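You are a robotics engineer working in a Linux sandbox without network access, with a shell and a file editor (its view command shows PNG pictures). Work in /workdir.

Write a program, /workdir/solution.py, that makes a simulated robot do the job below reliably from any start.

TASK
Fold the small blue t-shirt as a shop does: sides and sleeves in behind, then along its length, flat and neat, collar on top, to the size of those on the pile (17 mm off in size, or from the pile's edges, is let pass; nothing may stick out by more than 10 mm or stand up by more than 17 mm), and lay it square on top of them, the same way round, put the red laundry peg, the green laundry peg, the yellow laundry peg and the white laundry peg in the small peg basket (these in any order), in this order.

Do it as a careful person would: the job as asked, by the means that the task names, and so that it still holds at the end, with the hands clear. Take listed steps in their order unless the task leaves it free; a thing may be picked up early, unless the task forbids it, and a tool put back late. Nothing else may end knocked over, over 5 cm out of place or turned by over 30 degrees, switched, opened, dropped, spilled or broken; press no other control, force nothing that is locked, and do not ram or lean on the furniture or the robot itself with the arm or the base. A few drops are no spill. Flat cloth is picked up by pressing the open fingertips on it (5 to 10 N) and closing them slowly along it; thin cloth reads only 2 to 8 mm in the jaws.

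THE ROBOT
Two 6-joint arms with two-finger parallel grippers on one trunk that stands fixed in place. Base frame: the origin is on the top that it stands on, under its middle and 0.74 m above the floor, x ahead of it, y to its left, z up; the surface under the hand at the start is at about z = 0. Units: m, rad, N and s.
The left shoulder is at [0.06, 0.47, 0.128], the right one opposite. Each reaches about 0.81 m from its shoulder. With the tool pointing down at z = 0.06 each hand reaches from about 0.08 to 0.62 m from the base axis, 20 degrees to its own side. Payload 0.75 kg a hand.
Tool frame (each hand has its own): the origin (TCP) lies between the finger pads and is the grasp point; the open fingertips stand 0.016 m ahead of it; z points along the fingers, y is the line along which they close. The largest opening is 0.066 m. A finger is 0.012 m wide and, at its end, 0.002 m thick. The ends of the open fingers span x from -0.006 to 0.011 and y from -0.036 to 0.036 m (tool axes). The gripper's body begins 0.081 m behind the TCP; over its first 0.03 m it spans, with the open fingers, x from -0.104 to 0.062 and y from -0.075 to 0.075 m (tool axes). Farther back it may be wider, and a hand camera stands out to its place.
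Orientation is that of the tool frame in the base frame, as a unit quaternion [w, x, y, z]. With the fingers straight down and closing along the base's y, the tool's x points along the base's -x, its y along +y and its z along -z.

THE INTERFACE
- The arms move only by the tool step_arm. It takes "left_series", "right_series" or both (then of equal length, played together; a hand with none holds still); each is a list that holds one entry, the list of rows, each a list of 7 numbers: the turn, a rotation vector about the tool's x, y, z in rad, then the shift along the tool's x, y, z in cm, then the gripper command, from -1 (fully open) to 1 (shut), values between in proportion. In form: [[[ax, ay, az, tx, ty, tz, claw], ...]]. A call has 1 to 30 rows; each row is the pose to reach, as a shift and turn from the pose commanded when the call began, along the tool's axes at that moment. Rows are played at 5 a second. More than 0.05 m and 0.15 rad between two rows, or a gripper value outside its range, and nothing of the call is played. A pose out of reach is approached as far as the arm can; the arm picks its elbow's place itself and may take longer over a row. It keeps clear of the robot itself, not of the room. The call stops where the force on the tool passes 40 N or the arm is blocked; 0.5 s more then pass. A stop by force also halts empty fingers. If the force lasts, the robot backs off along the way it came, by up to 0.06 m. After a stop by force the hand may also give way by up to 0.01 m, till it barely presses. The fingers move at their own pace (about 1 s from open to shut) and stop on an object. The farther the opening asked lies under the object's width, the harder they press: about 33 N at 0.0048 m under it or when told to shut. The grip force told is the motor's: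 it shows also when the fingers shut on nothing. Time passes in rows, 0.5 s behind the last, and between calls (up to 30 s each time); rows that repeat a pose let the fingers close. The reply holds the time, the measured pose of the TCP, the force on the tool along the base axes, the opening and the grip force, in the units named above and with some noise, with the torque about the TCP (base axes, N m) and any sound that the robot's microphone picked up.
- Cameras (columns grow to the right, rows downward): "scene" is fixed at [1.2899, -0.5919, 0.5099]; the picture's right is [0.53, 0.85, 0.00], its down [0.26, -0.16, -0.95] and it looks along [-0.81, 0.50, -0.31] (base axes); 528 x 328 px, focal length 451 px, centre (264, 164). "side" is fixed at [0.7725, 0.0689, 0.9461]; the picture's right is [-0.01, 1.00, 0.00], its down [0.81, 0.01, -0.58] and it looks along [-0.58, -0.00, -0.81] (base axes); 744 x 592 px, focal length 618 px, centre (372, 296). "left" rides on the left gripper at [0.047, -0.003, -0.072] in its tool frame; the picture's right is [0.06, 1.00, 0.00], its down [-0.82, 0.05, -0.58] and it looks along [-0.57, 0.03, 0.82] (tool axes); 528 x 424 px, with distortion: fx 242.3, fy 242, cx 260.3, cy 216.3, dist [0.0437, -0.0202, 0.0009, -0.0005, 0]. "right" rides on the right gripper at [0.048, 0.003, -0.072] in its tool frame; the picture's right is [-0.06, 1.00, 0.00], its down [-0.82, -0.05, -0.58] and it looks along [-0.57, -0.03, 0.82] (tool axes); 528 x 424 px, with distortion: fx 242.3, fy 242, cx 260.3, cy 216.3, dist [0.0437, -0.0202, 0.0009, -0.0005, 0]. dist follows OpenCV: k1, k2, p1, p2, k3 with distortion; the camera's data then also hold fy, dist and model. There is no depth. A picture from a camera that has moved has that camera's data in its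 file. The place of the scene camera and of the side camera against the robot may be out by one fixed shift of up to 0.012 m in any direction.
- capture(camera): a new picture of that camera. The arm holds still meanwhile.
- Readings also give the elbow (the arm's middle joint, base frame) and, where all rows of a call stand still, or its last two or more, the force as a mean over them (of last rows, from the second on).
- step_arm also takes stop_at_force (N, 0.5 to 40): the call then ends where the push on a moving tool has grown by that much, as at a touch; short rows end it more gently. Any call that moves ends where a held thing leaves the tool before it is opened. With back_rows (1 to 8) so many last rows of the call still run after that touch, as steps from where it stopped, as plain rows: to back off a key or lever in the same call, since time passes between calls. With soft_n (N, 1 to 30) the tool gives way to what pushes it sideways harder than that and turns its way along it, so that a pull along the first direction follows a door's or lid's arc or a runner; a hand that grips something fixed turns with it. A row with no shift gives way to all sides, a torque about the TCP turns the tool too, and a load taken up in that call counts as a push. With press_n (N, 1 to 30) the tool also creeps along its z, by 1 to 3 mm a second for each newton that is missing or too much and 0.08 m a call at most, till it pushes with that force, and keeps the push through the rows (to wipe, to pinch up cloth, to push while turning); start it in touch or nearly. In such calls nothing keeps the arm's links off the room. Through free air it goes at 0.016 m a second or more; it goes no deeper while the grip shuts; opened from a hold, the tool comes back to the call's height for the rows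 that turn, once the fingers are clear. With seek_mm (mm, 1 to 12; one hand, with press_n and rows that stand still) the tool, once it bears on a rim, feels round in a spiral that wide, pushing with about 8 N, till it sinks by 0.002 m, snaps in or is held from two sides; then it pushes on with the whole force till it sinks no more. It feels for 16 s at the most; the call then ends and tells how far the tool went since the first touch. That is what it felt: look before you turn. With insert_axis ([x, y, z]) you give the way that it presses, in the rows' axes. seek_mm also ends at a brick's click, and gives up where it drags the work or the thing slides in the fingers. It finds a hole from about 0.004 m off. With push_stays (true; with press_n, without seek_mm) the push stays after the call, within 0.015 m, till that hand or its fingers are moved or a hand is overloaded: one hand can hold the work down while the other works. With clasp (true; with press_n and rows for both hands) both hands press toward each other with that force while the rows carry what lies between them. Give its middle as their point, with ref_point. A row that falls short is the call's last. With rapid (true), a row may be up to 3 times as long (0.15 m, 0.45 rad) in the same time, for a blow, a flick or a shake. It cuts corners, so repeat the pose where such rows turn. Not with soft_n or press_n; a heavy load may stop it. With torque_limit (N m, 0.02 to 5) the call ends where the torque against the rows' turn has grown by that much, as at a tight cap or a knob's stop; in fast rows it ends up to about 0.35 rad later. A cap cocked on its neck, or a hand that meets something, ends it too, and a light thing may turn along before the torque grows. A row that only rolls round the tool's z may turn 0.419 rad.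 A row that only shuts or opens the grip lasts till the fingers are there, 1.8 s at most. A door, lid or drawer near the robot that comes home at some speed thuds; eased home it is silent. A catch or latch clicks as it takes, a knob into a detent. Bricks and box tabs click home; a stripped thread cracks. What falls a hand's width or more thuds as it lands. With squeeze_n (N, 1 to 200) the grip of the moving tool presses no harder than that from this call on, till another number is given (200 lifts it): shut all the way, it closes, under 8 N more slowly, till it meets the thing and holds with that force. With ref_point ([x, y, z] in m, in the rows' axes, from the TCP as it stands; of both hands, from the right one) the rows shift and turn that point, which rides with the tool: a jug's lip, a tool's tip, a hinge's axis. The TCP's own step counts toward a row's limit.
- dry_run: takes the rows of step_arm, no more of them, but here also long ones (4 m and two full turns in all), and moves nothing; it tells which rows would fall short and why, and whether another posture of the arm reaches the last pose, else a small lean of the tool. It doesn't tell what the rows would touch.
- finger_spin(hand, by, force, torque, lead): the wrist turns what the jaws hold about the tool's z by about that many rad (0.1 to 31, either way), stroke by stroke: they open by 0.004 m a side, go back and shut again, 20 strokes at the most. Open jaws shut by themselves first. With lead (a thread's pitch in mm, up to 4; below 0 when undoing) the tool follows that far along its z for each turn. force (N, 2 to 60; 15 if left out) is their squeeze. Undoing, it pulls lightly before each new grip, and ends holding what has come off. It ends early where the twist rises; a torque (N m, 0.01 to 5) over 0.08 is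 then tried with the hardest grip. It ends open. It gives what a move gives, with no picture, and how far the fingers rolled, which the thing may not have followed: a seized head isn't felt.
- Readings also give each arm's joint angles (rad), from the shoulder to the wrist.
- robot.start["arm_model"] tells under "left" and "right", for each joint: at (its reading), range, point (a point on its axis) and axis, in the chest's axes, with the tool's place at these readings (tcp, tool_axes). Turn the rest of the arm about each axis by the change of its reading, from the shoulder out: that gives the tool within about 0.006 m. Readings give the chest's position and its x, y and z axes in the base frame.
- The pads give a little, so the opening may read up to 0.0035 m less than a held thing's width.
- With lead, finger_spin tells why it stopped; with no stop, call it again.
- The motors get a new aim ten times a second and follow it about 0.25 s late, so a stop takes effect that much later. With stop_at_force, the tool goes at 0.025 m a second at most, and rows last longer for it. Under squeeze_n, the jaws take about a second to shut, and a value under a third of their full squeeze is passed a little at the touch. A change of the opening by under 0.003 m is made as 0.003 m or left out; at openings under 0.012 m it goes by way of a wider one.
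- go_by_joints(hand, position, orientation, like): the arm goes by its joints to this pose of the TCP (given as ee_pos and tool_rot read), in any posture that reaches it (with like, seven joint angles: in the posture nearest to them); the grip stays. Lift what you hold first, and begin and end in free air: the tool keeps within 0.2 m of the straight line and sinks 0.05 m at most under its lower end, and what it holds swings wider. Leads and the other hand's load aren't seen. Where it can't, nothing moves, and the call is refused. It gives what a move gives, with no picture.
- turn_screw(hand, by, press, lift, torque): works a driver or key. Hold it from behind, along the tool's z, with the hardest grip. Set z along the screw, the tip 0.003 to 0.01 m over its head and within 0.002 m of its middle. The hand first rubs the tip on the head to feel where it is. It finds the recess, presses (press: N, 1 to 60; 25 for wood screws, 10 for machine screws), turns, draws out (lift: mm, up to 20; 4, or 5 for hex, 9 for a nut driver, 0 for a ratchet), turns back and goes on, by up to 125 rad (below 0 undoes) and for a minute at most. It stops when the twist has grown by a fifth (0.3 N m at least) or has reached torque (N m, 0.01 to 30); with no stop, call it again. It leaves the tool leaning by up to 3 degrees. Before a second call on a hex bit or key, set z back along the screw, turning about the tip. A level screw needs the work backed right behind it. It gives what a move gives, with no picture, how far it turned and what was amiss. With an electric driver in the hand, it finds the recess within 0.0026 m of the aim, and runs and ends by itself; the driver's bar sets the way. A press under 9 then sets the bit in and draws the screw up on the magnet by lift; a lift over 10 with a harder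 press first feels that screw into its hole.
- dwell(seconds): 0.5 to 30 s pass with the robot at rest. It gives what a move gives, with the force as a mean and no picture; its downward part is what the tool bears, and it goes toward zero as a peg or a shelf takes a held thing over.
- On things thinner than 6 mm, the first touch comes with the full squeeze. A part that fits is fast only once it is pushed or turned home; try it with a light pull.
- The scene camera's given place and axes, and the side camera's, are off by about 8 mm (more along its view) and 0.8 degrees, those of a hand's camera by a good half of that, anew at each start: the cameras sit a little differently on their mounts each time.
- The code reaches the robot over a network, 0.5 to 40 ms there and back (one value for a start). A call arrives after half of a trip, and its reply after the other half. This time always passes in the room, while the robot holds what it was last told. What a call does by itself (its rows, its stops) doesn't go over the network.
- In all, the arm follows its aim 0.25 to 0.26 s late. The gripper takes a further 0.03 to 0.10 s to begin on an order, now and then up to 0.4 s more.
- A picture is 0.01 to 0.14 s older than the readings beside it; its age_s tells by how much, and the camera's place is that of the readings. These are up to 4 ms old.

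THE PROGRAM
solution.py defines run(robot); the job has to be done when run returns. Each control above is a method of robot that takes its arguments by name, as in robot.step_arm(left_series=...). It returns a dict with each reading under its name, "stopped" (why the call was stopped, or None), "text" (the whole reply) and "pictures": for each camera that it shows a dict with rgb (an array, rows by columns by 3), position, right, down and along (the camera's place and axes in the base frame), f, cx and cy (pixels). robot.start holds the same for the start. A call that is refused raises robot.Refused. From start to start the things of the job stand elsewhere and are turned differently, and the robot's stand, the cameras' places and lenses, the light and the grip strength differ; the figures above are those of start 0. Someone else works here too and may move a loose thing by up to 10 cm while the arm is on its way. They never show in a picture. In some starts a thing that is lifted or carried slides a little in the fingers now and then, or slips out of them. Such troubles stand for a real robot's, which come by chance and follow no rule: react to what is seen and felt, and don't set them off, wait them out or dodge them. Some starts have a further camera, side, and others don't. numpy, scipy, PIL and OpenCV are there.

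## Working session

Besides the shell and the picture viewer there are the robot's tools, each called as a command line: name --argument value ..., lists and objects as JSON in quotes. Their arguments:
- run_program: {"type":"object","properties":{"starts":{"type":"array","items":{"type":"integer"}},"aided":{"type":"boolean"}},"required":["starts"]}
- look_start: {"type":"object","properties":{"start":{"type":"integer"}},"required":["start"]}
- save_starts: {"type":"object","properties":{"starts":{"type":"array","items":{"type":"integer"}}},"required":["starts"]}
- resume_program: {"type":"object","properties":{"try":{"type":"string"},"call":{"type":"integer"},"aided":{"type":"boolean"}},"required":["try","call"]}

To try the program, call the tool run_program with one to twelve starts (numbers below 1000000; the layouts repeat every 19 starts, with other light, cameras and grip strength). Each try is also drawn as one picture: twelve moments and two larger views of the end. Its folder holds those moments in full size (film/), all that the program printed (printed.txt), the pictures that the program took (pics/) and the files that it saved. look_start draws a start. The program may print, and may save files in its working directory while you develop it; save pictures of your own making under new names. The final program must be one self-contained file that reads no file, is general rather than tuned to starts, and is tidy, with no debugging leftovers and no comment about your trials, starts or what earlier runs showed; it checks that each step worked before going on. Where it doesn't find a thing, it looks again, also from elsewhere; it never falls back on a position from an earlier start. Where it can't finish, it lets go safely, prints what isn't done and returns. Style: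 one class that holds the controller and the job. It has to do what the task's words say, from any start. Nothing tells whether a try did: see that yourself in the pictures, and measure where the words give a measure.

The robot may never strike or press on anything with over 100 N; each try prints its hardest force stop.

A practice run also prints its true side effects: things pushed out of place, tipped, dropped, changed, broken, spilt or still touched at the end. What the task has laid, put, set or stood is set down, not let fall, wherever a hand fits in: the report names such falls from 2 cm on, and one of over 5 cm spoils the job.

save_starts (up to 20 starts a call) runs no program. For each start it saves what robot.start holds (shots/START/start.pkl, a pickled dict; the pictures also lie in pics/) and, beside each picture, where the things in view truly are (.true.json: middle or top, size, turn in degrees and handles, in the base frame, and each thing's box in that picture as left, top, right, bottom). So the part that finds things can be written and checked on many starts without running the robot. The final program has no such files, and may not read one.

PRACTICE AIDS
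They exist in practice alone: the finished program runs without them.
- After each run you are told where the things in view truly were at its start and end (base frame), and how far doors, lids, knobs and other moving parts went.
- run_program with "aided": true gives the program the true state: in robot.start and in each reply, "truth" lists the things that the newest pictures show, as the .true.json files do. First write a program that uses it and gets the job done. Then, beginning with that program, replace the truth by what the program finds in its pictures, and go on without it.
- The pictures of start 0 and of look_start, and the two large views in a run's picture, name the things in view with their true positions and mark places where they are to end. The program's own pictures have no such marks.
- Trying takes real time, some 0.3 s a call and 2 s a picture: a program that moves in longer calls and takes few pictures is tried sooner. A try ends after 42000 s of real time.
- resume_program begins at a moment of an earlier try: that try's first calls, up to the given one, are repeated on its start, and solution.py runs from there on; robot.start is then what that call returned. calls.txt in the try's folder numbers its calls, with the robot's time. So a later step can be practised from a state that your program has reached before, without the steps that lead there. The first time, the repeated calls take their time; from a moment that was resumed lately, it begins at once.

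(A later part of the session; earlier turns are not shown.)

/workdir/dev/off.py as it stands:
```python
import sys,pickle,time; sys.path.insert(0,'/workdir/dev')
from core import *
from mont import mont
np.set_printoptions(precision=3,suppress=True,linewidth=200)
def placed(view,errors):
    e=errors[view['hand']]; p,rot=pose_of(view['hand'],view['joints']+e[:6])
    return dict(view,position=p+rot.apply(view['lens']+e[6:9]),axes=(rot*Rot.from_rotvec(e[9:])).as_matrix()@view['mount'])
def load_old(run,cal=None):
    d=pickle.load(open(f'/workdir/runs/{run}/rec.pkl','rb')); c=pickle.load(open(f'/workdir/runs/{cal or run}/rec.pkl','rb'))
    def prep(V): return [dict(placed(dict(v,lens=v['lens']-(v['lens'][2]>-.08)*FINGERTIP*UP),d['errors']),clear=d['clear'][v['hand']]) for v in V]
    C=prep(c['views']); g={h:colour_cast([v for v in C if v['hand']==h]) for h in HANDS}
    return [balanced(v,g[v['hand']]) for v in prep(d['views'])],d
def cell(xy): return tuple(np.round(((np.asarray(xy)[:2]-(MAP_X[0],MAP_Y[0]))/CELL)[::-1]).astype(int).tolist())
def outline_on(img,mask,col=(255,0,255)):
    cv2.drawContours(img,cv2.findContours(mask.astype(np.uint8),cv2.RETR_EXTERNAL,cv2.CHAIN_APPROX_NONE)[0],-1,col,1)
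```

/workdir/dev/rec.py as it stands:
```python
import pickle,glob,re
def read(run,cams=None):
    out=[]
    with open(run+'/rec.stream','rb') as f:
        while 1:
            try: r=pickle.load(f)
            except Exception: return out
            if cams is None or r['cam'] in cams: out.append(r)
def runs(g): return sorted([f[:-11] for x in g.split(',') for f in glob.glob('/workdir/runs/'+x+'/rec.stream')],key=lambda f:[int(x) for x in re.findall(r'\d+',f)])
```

```bash
cd /workdir; cat dev/parts/b_vis.py; cat dev/m.py dev/w.py
```

```text
# ------------------------------------------------------------------ cameras

def project(view, points):
    """Pixel coordinates of points; those behind or far beside the camera land outside."""
    c = (points - view["position"].astype(np.float32)) @ view["axes"].astype(np.float32)
    x, y = (c[..., i] / np.maximum(c[..., 2], 1e-3) for i in (0, 1))
    k1, k2, p1, p2, k3 = map(float, view["dist"])
    r2 = np.minimum(x * x + y * y, 2.5)
    gain = 1 + r2 * (k1 + r2 * (k2 + r2 * k3))
    u = x * gain + 2 * p1 * x * y + p2 * (r2 + 2 * x * x)
    v = y * gain + p1 * (r2 + 2 * y * y) + 2 * p2 * x * y
    return np.stack([view["cx"] - 0.5 + view["f"] * u, view["cy"] - 0.5 + view["fy"] * v], -1).astype(np.float32)


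def grid(xs, ys, z):
    x, y = np.meshgrid(xs.astype(np.float32), ys.astype(np.float32), indexing="ij")
    return np.stack([x, y, np.full_like(x, z)], -1)


def top_view(view, z=0.0, xs=MAP_X, ys=MAP_Y):
    """A picture laid on the plane at height z, and the cells of it that the fingers leave clear."""
    uv = project(view, grid(xs, ys, z))
    return cv2.remap(view["rgb"], uv, None, cv2.INTER_LINEAR), cv2.remap(view["clear"], uv, None, cv2.INTER_LINEAR) > 250


def mosaic(views, z):
    """One top view from many, each cell from the views that are nearest to it."""
    points, total, weight = grid(MAP_X, MAP_Y, z), 0.0, 1e-12
    for view in views:
        picture, seen = top_view(view, z)
        ray = view["position"].astype(np.float32) - points
        w = seen * (0.4 * ray[..., 2] / (ray ** 2).sum(-1)) ** 6
        total, weight = total + w[..., None] * picture, weight + w
    return np.where(weight[..., None] > 1e-9, total / weight[..., None], WOOD).astype(np.uint8)


def place_of(rows, cols):
    """Table coordinates of cells of the top view."""
    return np.stack([MAP_X[0] + CELL * np.asarray(rows), MAP_Y[0] + CELL * np.asarray(cols)], -1)


def points_of(mask):
    return place_of(*np.nonzero(mask))


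def value_at(image, xy):
    cells = (np.asarray(xy) - (MAP_X[0], MAP_Y[0])) / CELL
    return ndimage.map_coordinates(image, np.moveaxis(cells, -1, 0), order=1, mode="nearest")


def disc(radius):
    n = 2 * max(int(round(radius / CELL)), 1) + 1
    return cv2.getStructuringElement(cv2.MORPH_ELLIPSE, (n, n))


def grown(mask, radius):
    """A mask widened by a radius, or narrowed by a negative one."""
    return (cv2.dilate if radius > 0 else cv2.erode)(mask.astype(np.uint8), disc(abs(radius))) > 0


def largest(mask):
    count, labels, stats, _ = cv2.connectedComponentsWithStats(mask.astype(np.uint8))
    return labels == 1 + np.argmax(stats[1:, cv2.CC_STAT_AREA]) if count > 1 else mask


def near(xy, radius):
    return (MAP_X[:, None] - xy[0]) ** 2 + (MAP_Y - xy[1]) ** 2 < radius ** 2


# ------------------------------------------------------------------- colour

def chroma(rgb, blur=0.0):
    """Red and blue against green, as logarithms; the light's strength drops out of them."""
    rgb = np.asarray(rgb, np.float32)
    light = np.log((cv2.GaussianBlur(rgb, (0, 0), blur) if blur else rgb) + 3)
    return light[..., [0, 2]] - light[..., 1:2]


def is_wood(rgb):
    return (np.linalg.norm(chroma(rgb, 1.5) - chroma(WOOD), axis=-1) < 0.13) & (rgb[..., 0] > 35)


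def is_blue(rgb):
    """The blue shirt, with the red of its print."""
    red, blue = np.moveaxis(chroma(rgb, 1.0), -1, 0)
    return (red < 0) & grown(grown((red < -0.15) & (blue > -0.2), -0.003), 0.009) | grown(grown((red > 0.65) & (blue > -0.15), -0.003), 0.006)


def is_yellow(rgb):
    red, blue = np.moveaxis(chroma(rgb, 1.0), -1, 0)
    return grown(grown((red + blue < -0.35) & (red > -0.1) & (rgb[..., 0] > 110), -0.004), 0.004)


def is_cloth(rgb):
    return is_blue(rgb) | is_yellow(rgb)


def texture(rgb):
    """A picture's fine pattern, with even contrast."""
    light = np.log(rgb.astype(np.float32) + 8)
    fine = cv2.GaussianBlur(light, (0, 0), 0.7) - cv2.GaussianBlur(light, (0, 0), 4)
    return fine / np.sqrt(cv2.GaussianBlur((fine * fine).sum(-1), (0, 0), 4) + 1e-4)[..., None]


def table_pixels(view):
    picture, seen = top_view(view, 0, np.arange(0.08, 0.46, 0.006), np.arange(-0.5, 0.6, 0.006))
    return picture[seen].astype(np.float32)


def colour_cast(views):
    """The gains that give the table, the commonest colour in one camera's views, its own colour."""
    pixels = np.vstack([table_pixels(view) for view in views])
    tints = chroma(pixels)
    common = np.median(tints, 0)
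    for radius in (0.3, 0.2, 0.1, 0.1):
        close = np.linalg.norm(tints - common, axis=1) < radius
        common = np.median(tints[close], 0)
    return WOOD / np.median(pixels[close], 0)


def balanced(view, gains):
    """The view with colour cast and exposure evened out."""
    pixels = table_pixels(view) * gains
    wood = pixels[np.linalg.norm(chroma(pixels) - chroma(WOOD), axis=1) < 0.12]
    exposure = WOOD[1] / np.median(wood[:, 1]) if len(wood) > 100 else 1
    return dict(view, rgb=np.clip(view["rgb"] * gains * exposure, 0, 255).astype(np.uint8))


def clear_of_fingers(views):
    """The part of a hand camera's picture that the open fingers do not hide."""
    light = np.percentile([view["rgb"].max(2) for view in views], 70, axis=0)
    fingers = cv2.morphologyEx((light < 0.62 * np.percentile(light, 75)).astype(np.uint8), cv2.MORPH_OPEN, np.ones((3, 3)))
    return 255 * (cv2.dilate(fingers, np.ones((9, 9))) == 0).astype(np.uint8)


# -------------------------------------------------------------- calibration

def table_features(view):
    """Keypoints of a view's top view: where they seem to lie, their descriptors,
    and whether they are on bare table."""
    picture, seen = top_view(view)
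    bare = grown(is_wood(picture), -0.012)
    grey = cv2.cvtColor(picture, cv2.COLOR_RGB2GRAY)
    sift = cv2.SIFT_create(contrastThreshold=0.008, edgeThreshold=12)
    found = {(round(k.pt[0]), round(k.pt[1])): k for k in sift.detect(grey, grown(seen, -0.009).astype(np.uint8)) if k.size > 2.5}
    best = sorted(found.values(), key=lambda k: -k.response)[:900]
    keys, marks = sift.compute(grey, [cv2.KeyPoint(*k.pt, k.size, 0, k.response, k.octave) for k in best])
    if marks is None:
        return np.zeros((0, 2)), np.zeros((0, 128)), np.zeros(0, bool)
    cols, rows = np.array([k.pt for k in keys]).T - 0.25
    marks = np.sqrt(marks / np.maximum(marks.sum(1, keepdims=True), 1))
    return place_of(rows, cols), marks, bare[rows.astype(int), cols.astype(int)]


def match_views(views, gate):
    """Spots seen in two views: (view, view, on bare table) and the two camera-frame rays."""
    features = [table_features(v) for v in views]
    rays = [(np.c_[xy, np.zeros(len(xy))] - v["position"]) @ v["axes"] for v, (xy, *_) in zip(views, features)]
    pairs, seen = [], []
    for i, (xy_i, marks_i, bare) in enumerate(features):
        for j, (xy_j, marks_j, _) in enumerate(features[:i]):
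            if min(len(xy_i), len(xy_j)) < 5:
                continue
            alike = marks_i @ marks_j.T * (np.linalg.norm(xy_i[:, None] - xy_j, axis=2) < gate)
            a, b = np.arange(len(xy_i)), alike.argmax(1)
            second, first = np.sort(alike, 1)[:, -2:].T
            good = (alike.argmax(0)[b] == a) & (first > 0.88) & (1 - first < 0.6 * (1 - second))
            spread = {tuple(np.floor(xy_i[k] / 0.025)): k for k in a[good][np.argsort(first[good])]}
            if len(spread) >= 4:
                pairs += [(i, j, bare[k]) for k in spread.values()]
                seen += [(unit(rays[i][k]), unit(rays[j][b[k]])) for k in spread.values()]
    return np.array(pairs), np.array(seen)


def fit_arms(views, pairs, rays, start, scales):
    """Joint offsets and camera mount errors (12 numbers an arm) that make the views agree."""
    prior = np.tile([0.025, 0.025, 0.025, 0.07, 0.04, 0.05] + [0.004] * 3 + [0.007] * 3, 2)
    own = {h: [i for i, v in enumerate(views) if v["hand"] == h] for h in HANDS}
    q = np.array([v["joints"] for v in views])
    lens = np.array([v["lens"] for v in views])
    mount = np.array([v["mount"] for v in views])
    i, j, bare = pairs.T

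    def sight_lines(x):
        centre, axes = np.zeros((len(views), 3)), np.zeros((len(views), 3, 3))
        for h, e in zip(HANDS, x.reshape(2, 12)):
            p, rot = pose_of(h, q[own[h]] + e[:6])
            centre[own[h]] = p + rot.apply(lens[own[h]] + e[6:9])
            axes[own[h]] = (rot * Rot.from_rotvec(e[9:])).as_matrix() @ mount[own[h]]
        a, b = np.einsum("nij,nj->ni", axes[i], rays[:, 0]), np.einsum("nij,nj->ni", axes[j], rays[:, 1])
        return centre[i], a, centre[j], b

    def misfit(x, flat):
        ca, a, cb, b = sight_lines(x)
        base = ca - cb
        lever = np.sqrt((np.cross(a, base) ** 2 + np.cross(b, base) ** 2).sum(1) + 1e-12)
        skew = (np.cross(a, b) * base).sum(1) / lever
        on_table = ca - a * ca[:, 2:] / a[:, 2:] - cb
        slip = on_table / np.linalg.norm(on_table, axis=1, keepdims=True) - b
        return np.r_[skew / 0.003, slip[flat, :2].ravel() / 0.005]

    x = start.copy()
    for scale in scales:
        ca, a, cb, b = sight_lines(x)
        gap = np.linalg.norm(ca - a * ca[:, 2:] / a[:, 2:] - cb + b * cb[:, 2:] / b[:, 2:], axis=1)
        flat = np.flatnonzero((gap < 0.002 * scale) & (bare > 0))
        r = misfit(x, flat)
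        jac = np.stack([(misfit(x + 1e-6 * e, flat) - r) / 1e-6 for e in np.eye(24)], 1)
        w = 0.1 / (1 + (r / scale) ** 2)
        x -= np.linalg.solve(jac.T @ (jac * w[:, None]) + np.diag(prior ** -2), jac.T @ (w * r) + x / prior ** 2)
    return x, float(np.median(np.abs(misfit(x, flat)[:len(pairs)])))


# ----------------------------------------------------------- finding things

def front_edge(picture):
    """The x at which the table ends."""
    table = largest(grown(is_wood(picture), -0.003))[:, abs(MAP_Y) < 0.3]
    return float(np.median(MAP_X[len(MAP_X) - 1 - np.argmax(table[::-1], 0)])) + 0.003


def silhouette(views, z, test, region):
    """The largest patch in a region that passes a colour test in every view that sees it."""
    mask, known = region.copy(), False
    for view in views:
        picture, seen = top_view(view, z)
        mask &= ndimage.binary_fill_holes(test(picture) & seen) | ~seen
        known = known | seen
    return ndimage.binary_fill_holes(largest(grown(grown(mask & known, 0.004), -0.004)))


def area(mask):
    return mask.sum() * CELL ** 2


def narrowed(low, high):
    """The shirt's outline with what lies beyond two lines along it folded in."""
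    corners = np.vstack([SHIRT, SHIRT[:1]])
    edge = np.vstack([np.linspace(a, b, 2 + int(np.linalg.norm(b - a) / 0.002))[:-1] for a, b in zip(corners, corners[1:])])
    kept = edge[(edge[:, 1] >= low) & (edge[:, 1] <= high)]
    corners = np.vstack([kept, kept[:1]])
    along = np.r_[0, np.cumsum(np.linalg.norm(np.diff(corners, axis=0), axis=1))]
    return np.stack([np.interp(np.arange(0, along[-1], 0.008), along, corners[:, i]) for i in (0, 1)], 1)


OUTLINE, HALF_FOLDED = narrowed(-1, 1), narrowed(-0.098, 1)
BODY, OPEN_SIDE = abs(OUTLINE[:, 1]) < 0.159, HALF_FOLDED[:, 1] > -0.06
# The pairs of corners that the shirt can be spread by, each with the edge that joins them.
HOLDS = [(SHIRT[[0, -1]], OUTLINE[:, 0] < 0.002),
         (SHIRT[[0, 3]], (OUTLINE[:, 1] > 0.157) & (OUTLINE[:, 0] < 0.336)),
         (SHIRT[[-1, -4]], (OUTLINE[:, 1] < -0.157) & (OUTLINE[:, 0] < 0.336))]


def fit_outline(mask, outline, firm, front_edge, mirrors=(1,)):
    """The frame in which most of an outline, above all its firm part, lies on a mask's edge, and
    how far each of its points misses that edge (NaN beyond the table, where cloth hangs down)."""
    step, half, middle = 3 * CELL, 66, np.array([SHIRT_LENGTH / 2, 0])
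    coarse = cv2.blur(np.where(MAP_X[:, None] > front_edge, 0.5, mask).astype(np.float32), (3, 3))[::3, ::3]
    found = []
    for mirror in mirrors:
        for angle in range(0, 360, 5):
            shape = np.zeros((2 * half + 1, 2 * half + 1), np.float32)
            corners = on(frame_of((0, 0), angle, mirror), *(outline - middle).T) / step + half
            cv2.fillPoly(shape, [np.round(16 * corners[:, ::-1]).astype(np.int32)], 1, shift=4)
            inner, outer = shape - cv2.erode(shape, disc(3 * CELL)), cv2.dilate(shape, disc(3 * CELL)) - shape
            kernel = inner / inner.sum() - outer / outer.sum() + 0.3 * shape / shape.sum()
            _, score, _, (col, row) = cv2.minMaxLoc(cv2.filter2D(coarse, -1, kernel, borderType=cv2.BORDER_CONSTANT))
            found.append((score, *place_of(3 * row, 3 * col), angle, mirror))
    *pose, mirror = max(found)[1:]
    distance = CELL * (ndimage.distance_transform_edt(~mask) - ndimage.distance_transform_edt(mask))

    def misses(pose):
        return value_at(distance, on(frame_of(pose[:2], pose[2], mirror), *(outline - middle).T))

    pose = np.array(pose)
    on_table = on(frame_of(pose[:2], pose[2], mirror), *(outline - middle).T)[:, 0] < front_edge - 0.005
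    for scale in (0.012, 0.008, 0.005, 0.004, 0.004, 0.004):
        miss = misses(pose)
        slope = np.stack([(misses(pose + d) - misses(pose - d)) / (2 * d.sum()) for d in np.diag([0.002, 0.002, 0.5])], 1)
        weight = on_table * np.where(firm, 1, 0.3) / (1 + (miss / scale) ** 2)
        pose -= np.linalg.lstsq(slope * weight[:, None], miss * weight, rcond=None)[0]
    frame = frame_of(pose[:2], pose[2], mirror)
    frame[2] = on(frame, *-middle)
    return frame, np.where(on_table, misses(pose), np.nan)


def agreement(misses, part=True, tolerance=0.009):
    """The share of a part of a fitted outline that lies on the cloth's edge."""
    chosen = misses[part & ~np.isnan(misses)]
    return float(np.mean(abs(chosen) < tolerance)) if len(chosen) else 0.0


def half_folded(mask, front_edge):
    """The frame of a shirt that lies flat with its near side folded over, or None."""
    frame, misses = fit_outline(mask, HALF_FOLDED, OPEN_SIDE, front_edge, (1, -1))
    fold = misses[(HALF_FOLDED[:, 1] < -0.09) & (abs(HALF_FOLDED[:, 0] - 0.19) < 0.17)]
    flat = agreement(misses, OPEN_SIDE, 0.012) > 0.78 and frame[1][0] > 0.8
    return frame if flat and abs(fold).max() < 0.022 and np.ptp(fold) < 0.028 else None


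def edge_toward(points, start, way, band=0.004):
    """Where the cloth ends on the line from a point along a direction."""
    s, t = local(frame_of(start, heading(way)), points).T
    if not (abs(t) < band).any():
        raise Hitch("the cloth is not where it was expected")
    return start + unit(way) * s[abs(t) < band].max()


def tip_toward(points, way):
    """The cloth's farthest tip in a direction, and the way it points."""
    tip = points[np.argsort(points @ way)[-12:]].mean(0)
    return tip, unit(tip - points[np.linalg.norm(points - tip, axis=1) < 0.045].mean(0))


def free_corners(frame, misses, points):
    """The holds whose two corners are seen lying free: their marks, tips and the ways these point.
    Cloth that has been stretched lies askew, so the corners may be well off the fitted outline."""
    middle = on(frame, SHIRT_LENGTH / 2, 0)
    for marks, edge in HOLDS:
        places, sleeved = on(frame, *marks.T), marks[1, 0] > 0
        close = [points[np.linalg.norm(points - place, axis=1) < 0.11] for place in places]
        telling = np.linalg.norm(OUTLINE - marks[1], axis=1) < 0.11 if sleeved else edge
        if min(map(len, close)) < 150 or agreement(misses, telling, 0.02) < 0.75 or agreement(misses, edge, 0.04) < 0.7:
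            continue
        tips, sides = np.array([tip_toward(c, unit(place - middle)) for c, place in zip(close, places)]).transpose(1, 0, 2)
        bluntness = max((np.linalg.norm(points - tip, axis=1) < 0.045).sum() for tip in tips) * CELL ** 2 / (np.pi * 0.045 ** 2)
        length = np.linalg.norm(tips[0] - tips[1]) / np.linalg.norm(marks[0] - marks[1])
        if np.linalg.norm(tips - places, axis=1).max() < 0.09 and bluntness < 0.42 and 0.88 < length < 1.08:
            yield marks, tips, sides


def box_of(points, angle, leeway=45):
    """The tightest rectangle round points that heads about along an angle:
    a frame at its middle, and its length and width."""
    def limits(turn):
        return np.percentile(local(frame_of((0, 0), turn), points[::3]), [1, 99], axis=0)

    angle = min(angle + np.arange(-leeway, leeway + 0.1, 0.5), key=lambda turn: np.prod(np.diff(limits(turn), axis=0)))
    frame = frame_of((0, 0), angle)
    low, high = np.percentile(local(frame, points), [0.05, 99.95], axis=0)
    return frame_of(on(frame, *(low + high) / 2), angle), high - low + CELL


def print_on(views, mask, z):
    """The places inside a mask that show the red and orange of a shirt's print."""
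    picture = mosaic(views, z)
    return points_of((chroma(picture, 1.0)[..., 0] > 0.2) & (picture[..., 0] > 120) & ~is_wood(picture) & grown(mask, -0.008))


def relief(views, middle, floor):
    """Heights of the top view's cells round a spot, found by where the views agree."""
    rows, cols = (np.flatnonzero(abs(axis - c) < 0.16) for axis, c in zip((MAP_X, MAP_Y), middle))
    levels, misfits = floor + np.arange(-0.003, 0.06, 0.0015), []
    for z in levels:
        pictures, seen = zip(*(top_view(view, z, MAP_X[rows], MAP_Y[cols]) for view in views))
        grain, seen = np.array([texture(p) for p in pictures]), np.array([grown(s, -0.008) for s in seen])[..., None]
        count = seen.sum(0)
        scatter = ((grain - (grain * seen).sum(0) / np.maximum(count, 1)) ** 2 * seen).sum(0) / np.maximum(count - 1, 1)
        misfits.append(cv2.GaussianBlur(np.where(count[..., 0] > 1, scatter.sum(-1), 1), (0, 0), 4))
    heights = np.full((len(MAP_X), len(MAP_Y)), np.nan)
    best = levels[cv2.medianBlur(np.argmin(misfits, 0).astype(np.uint8), 5)]
    heights[np.ix_(rows, cols)] = np.where(np.min(misfits, 0) < 0.45, best, np.nan)
    return heights


def find_peg(picture, colour, region, ground=WOOD):
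    """Middle and heading of the bar of a peg's colour that stands out best in a region, or None."""
    tint, own = chroma(picture, 0.7) - chroma(ground), np.array(PEG_COLOURS[colour]) - chroma(ground)
    share = tint @ own / (own @ own)
    alike = np.clip(2 * share - 0.4, 0, 1) * (np.linalg.norm(tint - share[..., None] * own, axis=-1) < 0.06 + 0.3 * share * np.linalg.norm(own))
    alike *= picture.max(-1) > (135 if colour == "white" else 50)
    coarse, best = cv2.blur(alike.astype(np.float32), (2, 2))[::2, ::2], (0.22, None)
    offsets = 2 * CELL * np.stack(np.mgrid[-20:21, -20:21], -1)
    for angle in range(0, 180, 10):
        s, t = np.moveaxis(abs(local(frame_of((0, 0), angle), offsets)), -1, 0)
        bar = (s < PEG_LENGTH / 2) & (t < PEG_WIDTH / 2)
        around = (s < PEG_LENGTH / 2 + 0.018) & (t < 0.03) & ((s > PEG_LENGTH / 2 + 0.006) | (t > 0.015))
        score = cv2.filter2D(coarse, -1, (bar / bar.sum() - 2.5 * around / around.sum()).astype(np.float32))
        _, top, _, (col, row) = cv2.minMaxLoc(score * region[::2, ::2])
        if top > best[0]:
            best = top, frame_of(place_of(2 * row, 2 * col), angle)
    if best[1] is None:
        return None
    points = points_of(alike > 0.4)
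    points = points[(abs(local(best[1], points)) < (PEG_LENGTH / 2 + 0.012, 0.017)).all(1)]
    axis = np.linalg.eigh(np.cov(points.T))[1][:, 1]
    along = (points - points.mean(0)) @ axis
    return points.mean(0) + axis * np.percentile(along, [1, 99]).mean(), heading(axis)


def find_basket(picture, region):
    """The middle of the wicker basket's rim in a top view at the rim's height, or None."""
    red, blue = np.moveaxis(chroma(picture, 1.5) - chroma(WOOD), -1, 0)
    wicker = np.clip(-blue / 0.2, 0, 1) * (abs(red) < 0.2) * ~grown(is_yellow(picture) & (picture[..., 0] > 190), 0.01)
    radius = np.hypot(*np.mgrid[-28:29, -28:29]) * 3 * CELL
    inner, outer = (radius > 0.06) & (radius < BASKET_RADIUS), (radius > BASKET_RADIUS + 0.005) & (radius < 0.12)
    score = cv2.filter2D(wicker[::3, ::3].astype(np.float32), -1, inner / inner.sum() - outer / outer.sum())
    _, top, _, (col, row) = cv2.minMaxLoc(score * region[::3, ::3])
    if top < 0.4:
        return None
    middle, rays, radii = place_of(3 * row, 3 * col), direction(np.arange(0, 360, 5)), np.arange(0.07, 0.116, 0.001)
    for _ in range(2):
        profile = value_at(wicker, middle + radii[:, None, None] * rays)
        rim = radii[np.argmin(ndimage.gaussian_filter1d(profile, 2, axis=0, order=1), 0)]
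        good = abs(rim - np.median(rim)) < 0.01
        middle = middle + np.linalg.lstsq(np.c_[rays, np.ones(len(rays))][good], rim[good], rcond=None)[0][:2]
    return middle


# m.py size runs [cols] [first:last] [o]: own top views (mosaic) with mask / fitted outline at each see_shirt
import sys; sys.path.insert(0,'/workdir/dev')
from off import *
import rec as REC,re
def sees(run):
    R=REC.read(run); st=[r for r in R if r['cam']=='state']; st=st[0]['state'] if st else None; V=[]; out=[]
    for r in R:
        if r['cam']=='view': V.append(r['pic'])
        if r['cam']=='mask': out.append(dict(tag=r['tag'],views=V[-r['views']:],mask=np.unpackbits(r['mask'])[:len(MAP_X)*len(MAP_Y)].reshape(len(MAP_X),-1)>0,truth=r['truth'],n=r['n']))
    return out,st
def crop(img,size,x=(0,.6),y=(-.36,.30)):
    a,b=cell((x[0],y[0])),cell((x[1],y[1])); i=img[a[1]:b[1],a[0]:b[0]]
    return cv2.resize(i,(size,size*i.shape[0]//i.shape[1]),interpolation=cv2.INTER_AREA if size<i.shape[1] else cv2.INTER_CUBIC)
def label(i,t): i=i[:,:,::-1].copy(); cv2.putText(i,t,(2,12),0,.42,(255,255,255),1); return i
if __name__=='__main__':
    size=int(sys.argv[1]); cols=int(sys.argv[3]); a,b=[int(x) if x else None for x in (sys.argv[4] if len(sys.argv)>4 else ':').split(':')]; ims=[]
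    for run in REC.runs(sys.argv[2]):
        S,st=sees(run); row=[]; kinds=re.findall(r'<< next_hold\d+ \((\w+)|^see(\d+)',open(run+'/log.txt').read(),re.M); K={}
        for k,i in kinds:
            if i: cur=i
            else: K[cur]=k
        for s in S[a:b]:
            img=mosaic(s['views'],.004); t=run.split('start')[1]+' '+s['tag'][3:]+' '+K.get(s['tag'][3:],'')
            if 'o' in sys.argv[5:]:
                outline_on(img,s['mask']); fr,mi=fit_outline(s['mask'],OUTLINE,BODY,st['front']); t+=' %.2f'%agreement(mi)
                for p,m in zip(on(fr,*OUTLINE.T),mi): cv2.circle(img,cell(p),2,(0,255,0) if abs(m)<.009 else (255,0,0),-1)
            row.append(label(crop(img,size),t))
        ims+=row+[np.zeros((1,1,3),np.uint8)]*(-len(row)%cols if 'c' not in sys.argv[5:] else 0)
    mont(ims,cols,'/workdir/dev/a.png')
# w.py size run-glob tag:cam[:f|z<radius>],.. [cols] : crops of recorded pictures around the shirt
import sys;sys.path.insert(0,'/workdir/dev')
from v import *
import pickle,re,rec as REC
size=int(sys.argv[1]); tags=sys.argv[3].split(','); ims=[]
runs=REC.runs(sys.argv[2])
for f in runs:
    rec=REC.read(f,('side','img'))
    for t in tags:
        tag,*m=t.split(':'); cam='side'; r=[r for r in rec if r['tag']==tag and r['cam']==cam]
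        if not r: ims.append(np.zeros((size,size,3),np.uint8)); continue
        p=r[-1]['pic']; T=r[-1]['truth'].get('small blue t-shirt'); c=np.array(T['centre'] if T else [.29,0,0.])
        rad=float(m[0][1:]) if m and m[0][0]=='z' else .27
        if m and m[0]=='p': c=np.array((r[-1]['truth'].get('folded yellow t-shirt') or {'centre':[.3,.42,.04]})['centre']); rad=.18
        if m and m[0]=='f': i=cv2.resize(p['rgb'],(size,size*p['rgb'].shape[0]//p['rgb'].shape[1]),interpolation=cv2.INTER_AREA)
        else:
            if cam=='img':
                if not m: c=np.array([.29,0]); rad=.3
                u=np.array([(c[1]+.66)/.0015,(c[0]+.2)/.0015]); rr=rad/.0015
            else: u=project(p,c); rr=rad*p['f']/np.linalg.norm(c-p['position'])
            k=size/(2*rr); src=cv2.GaussianBlur(p['rgb'],(0,0),.35/k) if k<.8 else p['rgb']
            i=cv2.warpAffine(src,np.array([[k,0,size/2-k*u[0]],[0,k,size/2-k*u[1]]]),(size,size),flags=cv2.INTER_CUBIC)
        i=i[:,:,::-1].copy(); cv2.putText(i,f[14:].replace('start','')+' '+tag,(3,14),0,.45,(0,0,255),1); ims.append(i)
mont(ims,int(sys.argv[4]) if len(sys.argv)>4 else len(tags),'/workdir/dev/a.png')
```

```bash
cd /workdir/dev; python m.py 200 '025_start7[4-9]' 10 0:20 c; python -c "
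from PIL import Image; print(Image.open('a.png').size)"; cp a.png a1.png; python m.py 200 '025_start8*' 10 0:24 c; cp a.png a2.png
```

```text
(2000, 1448)
```

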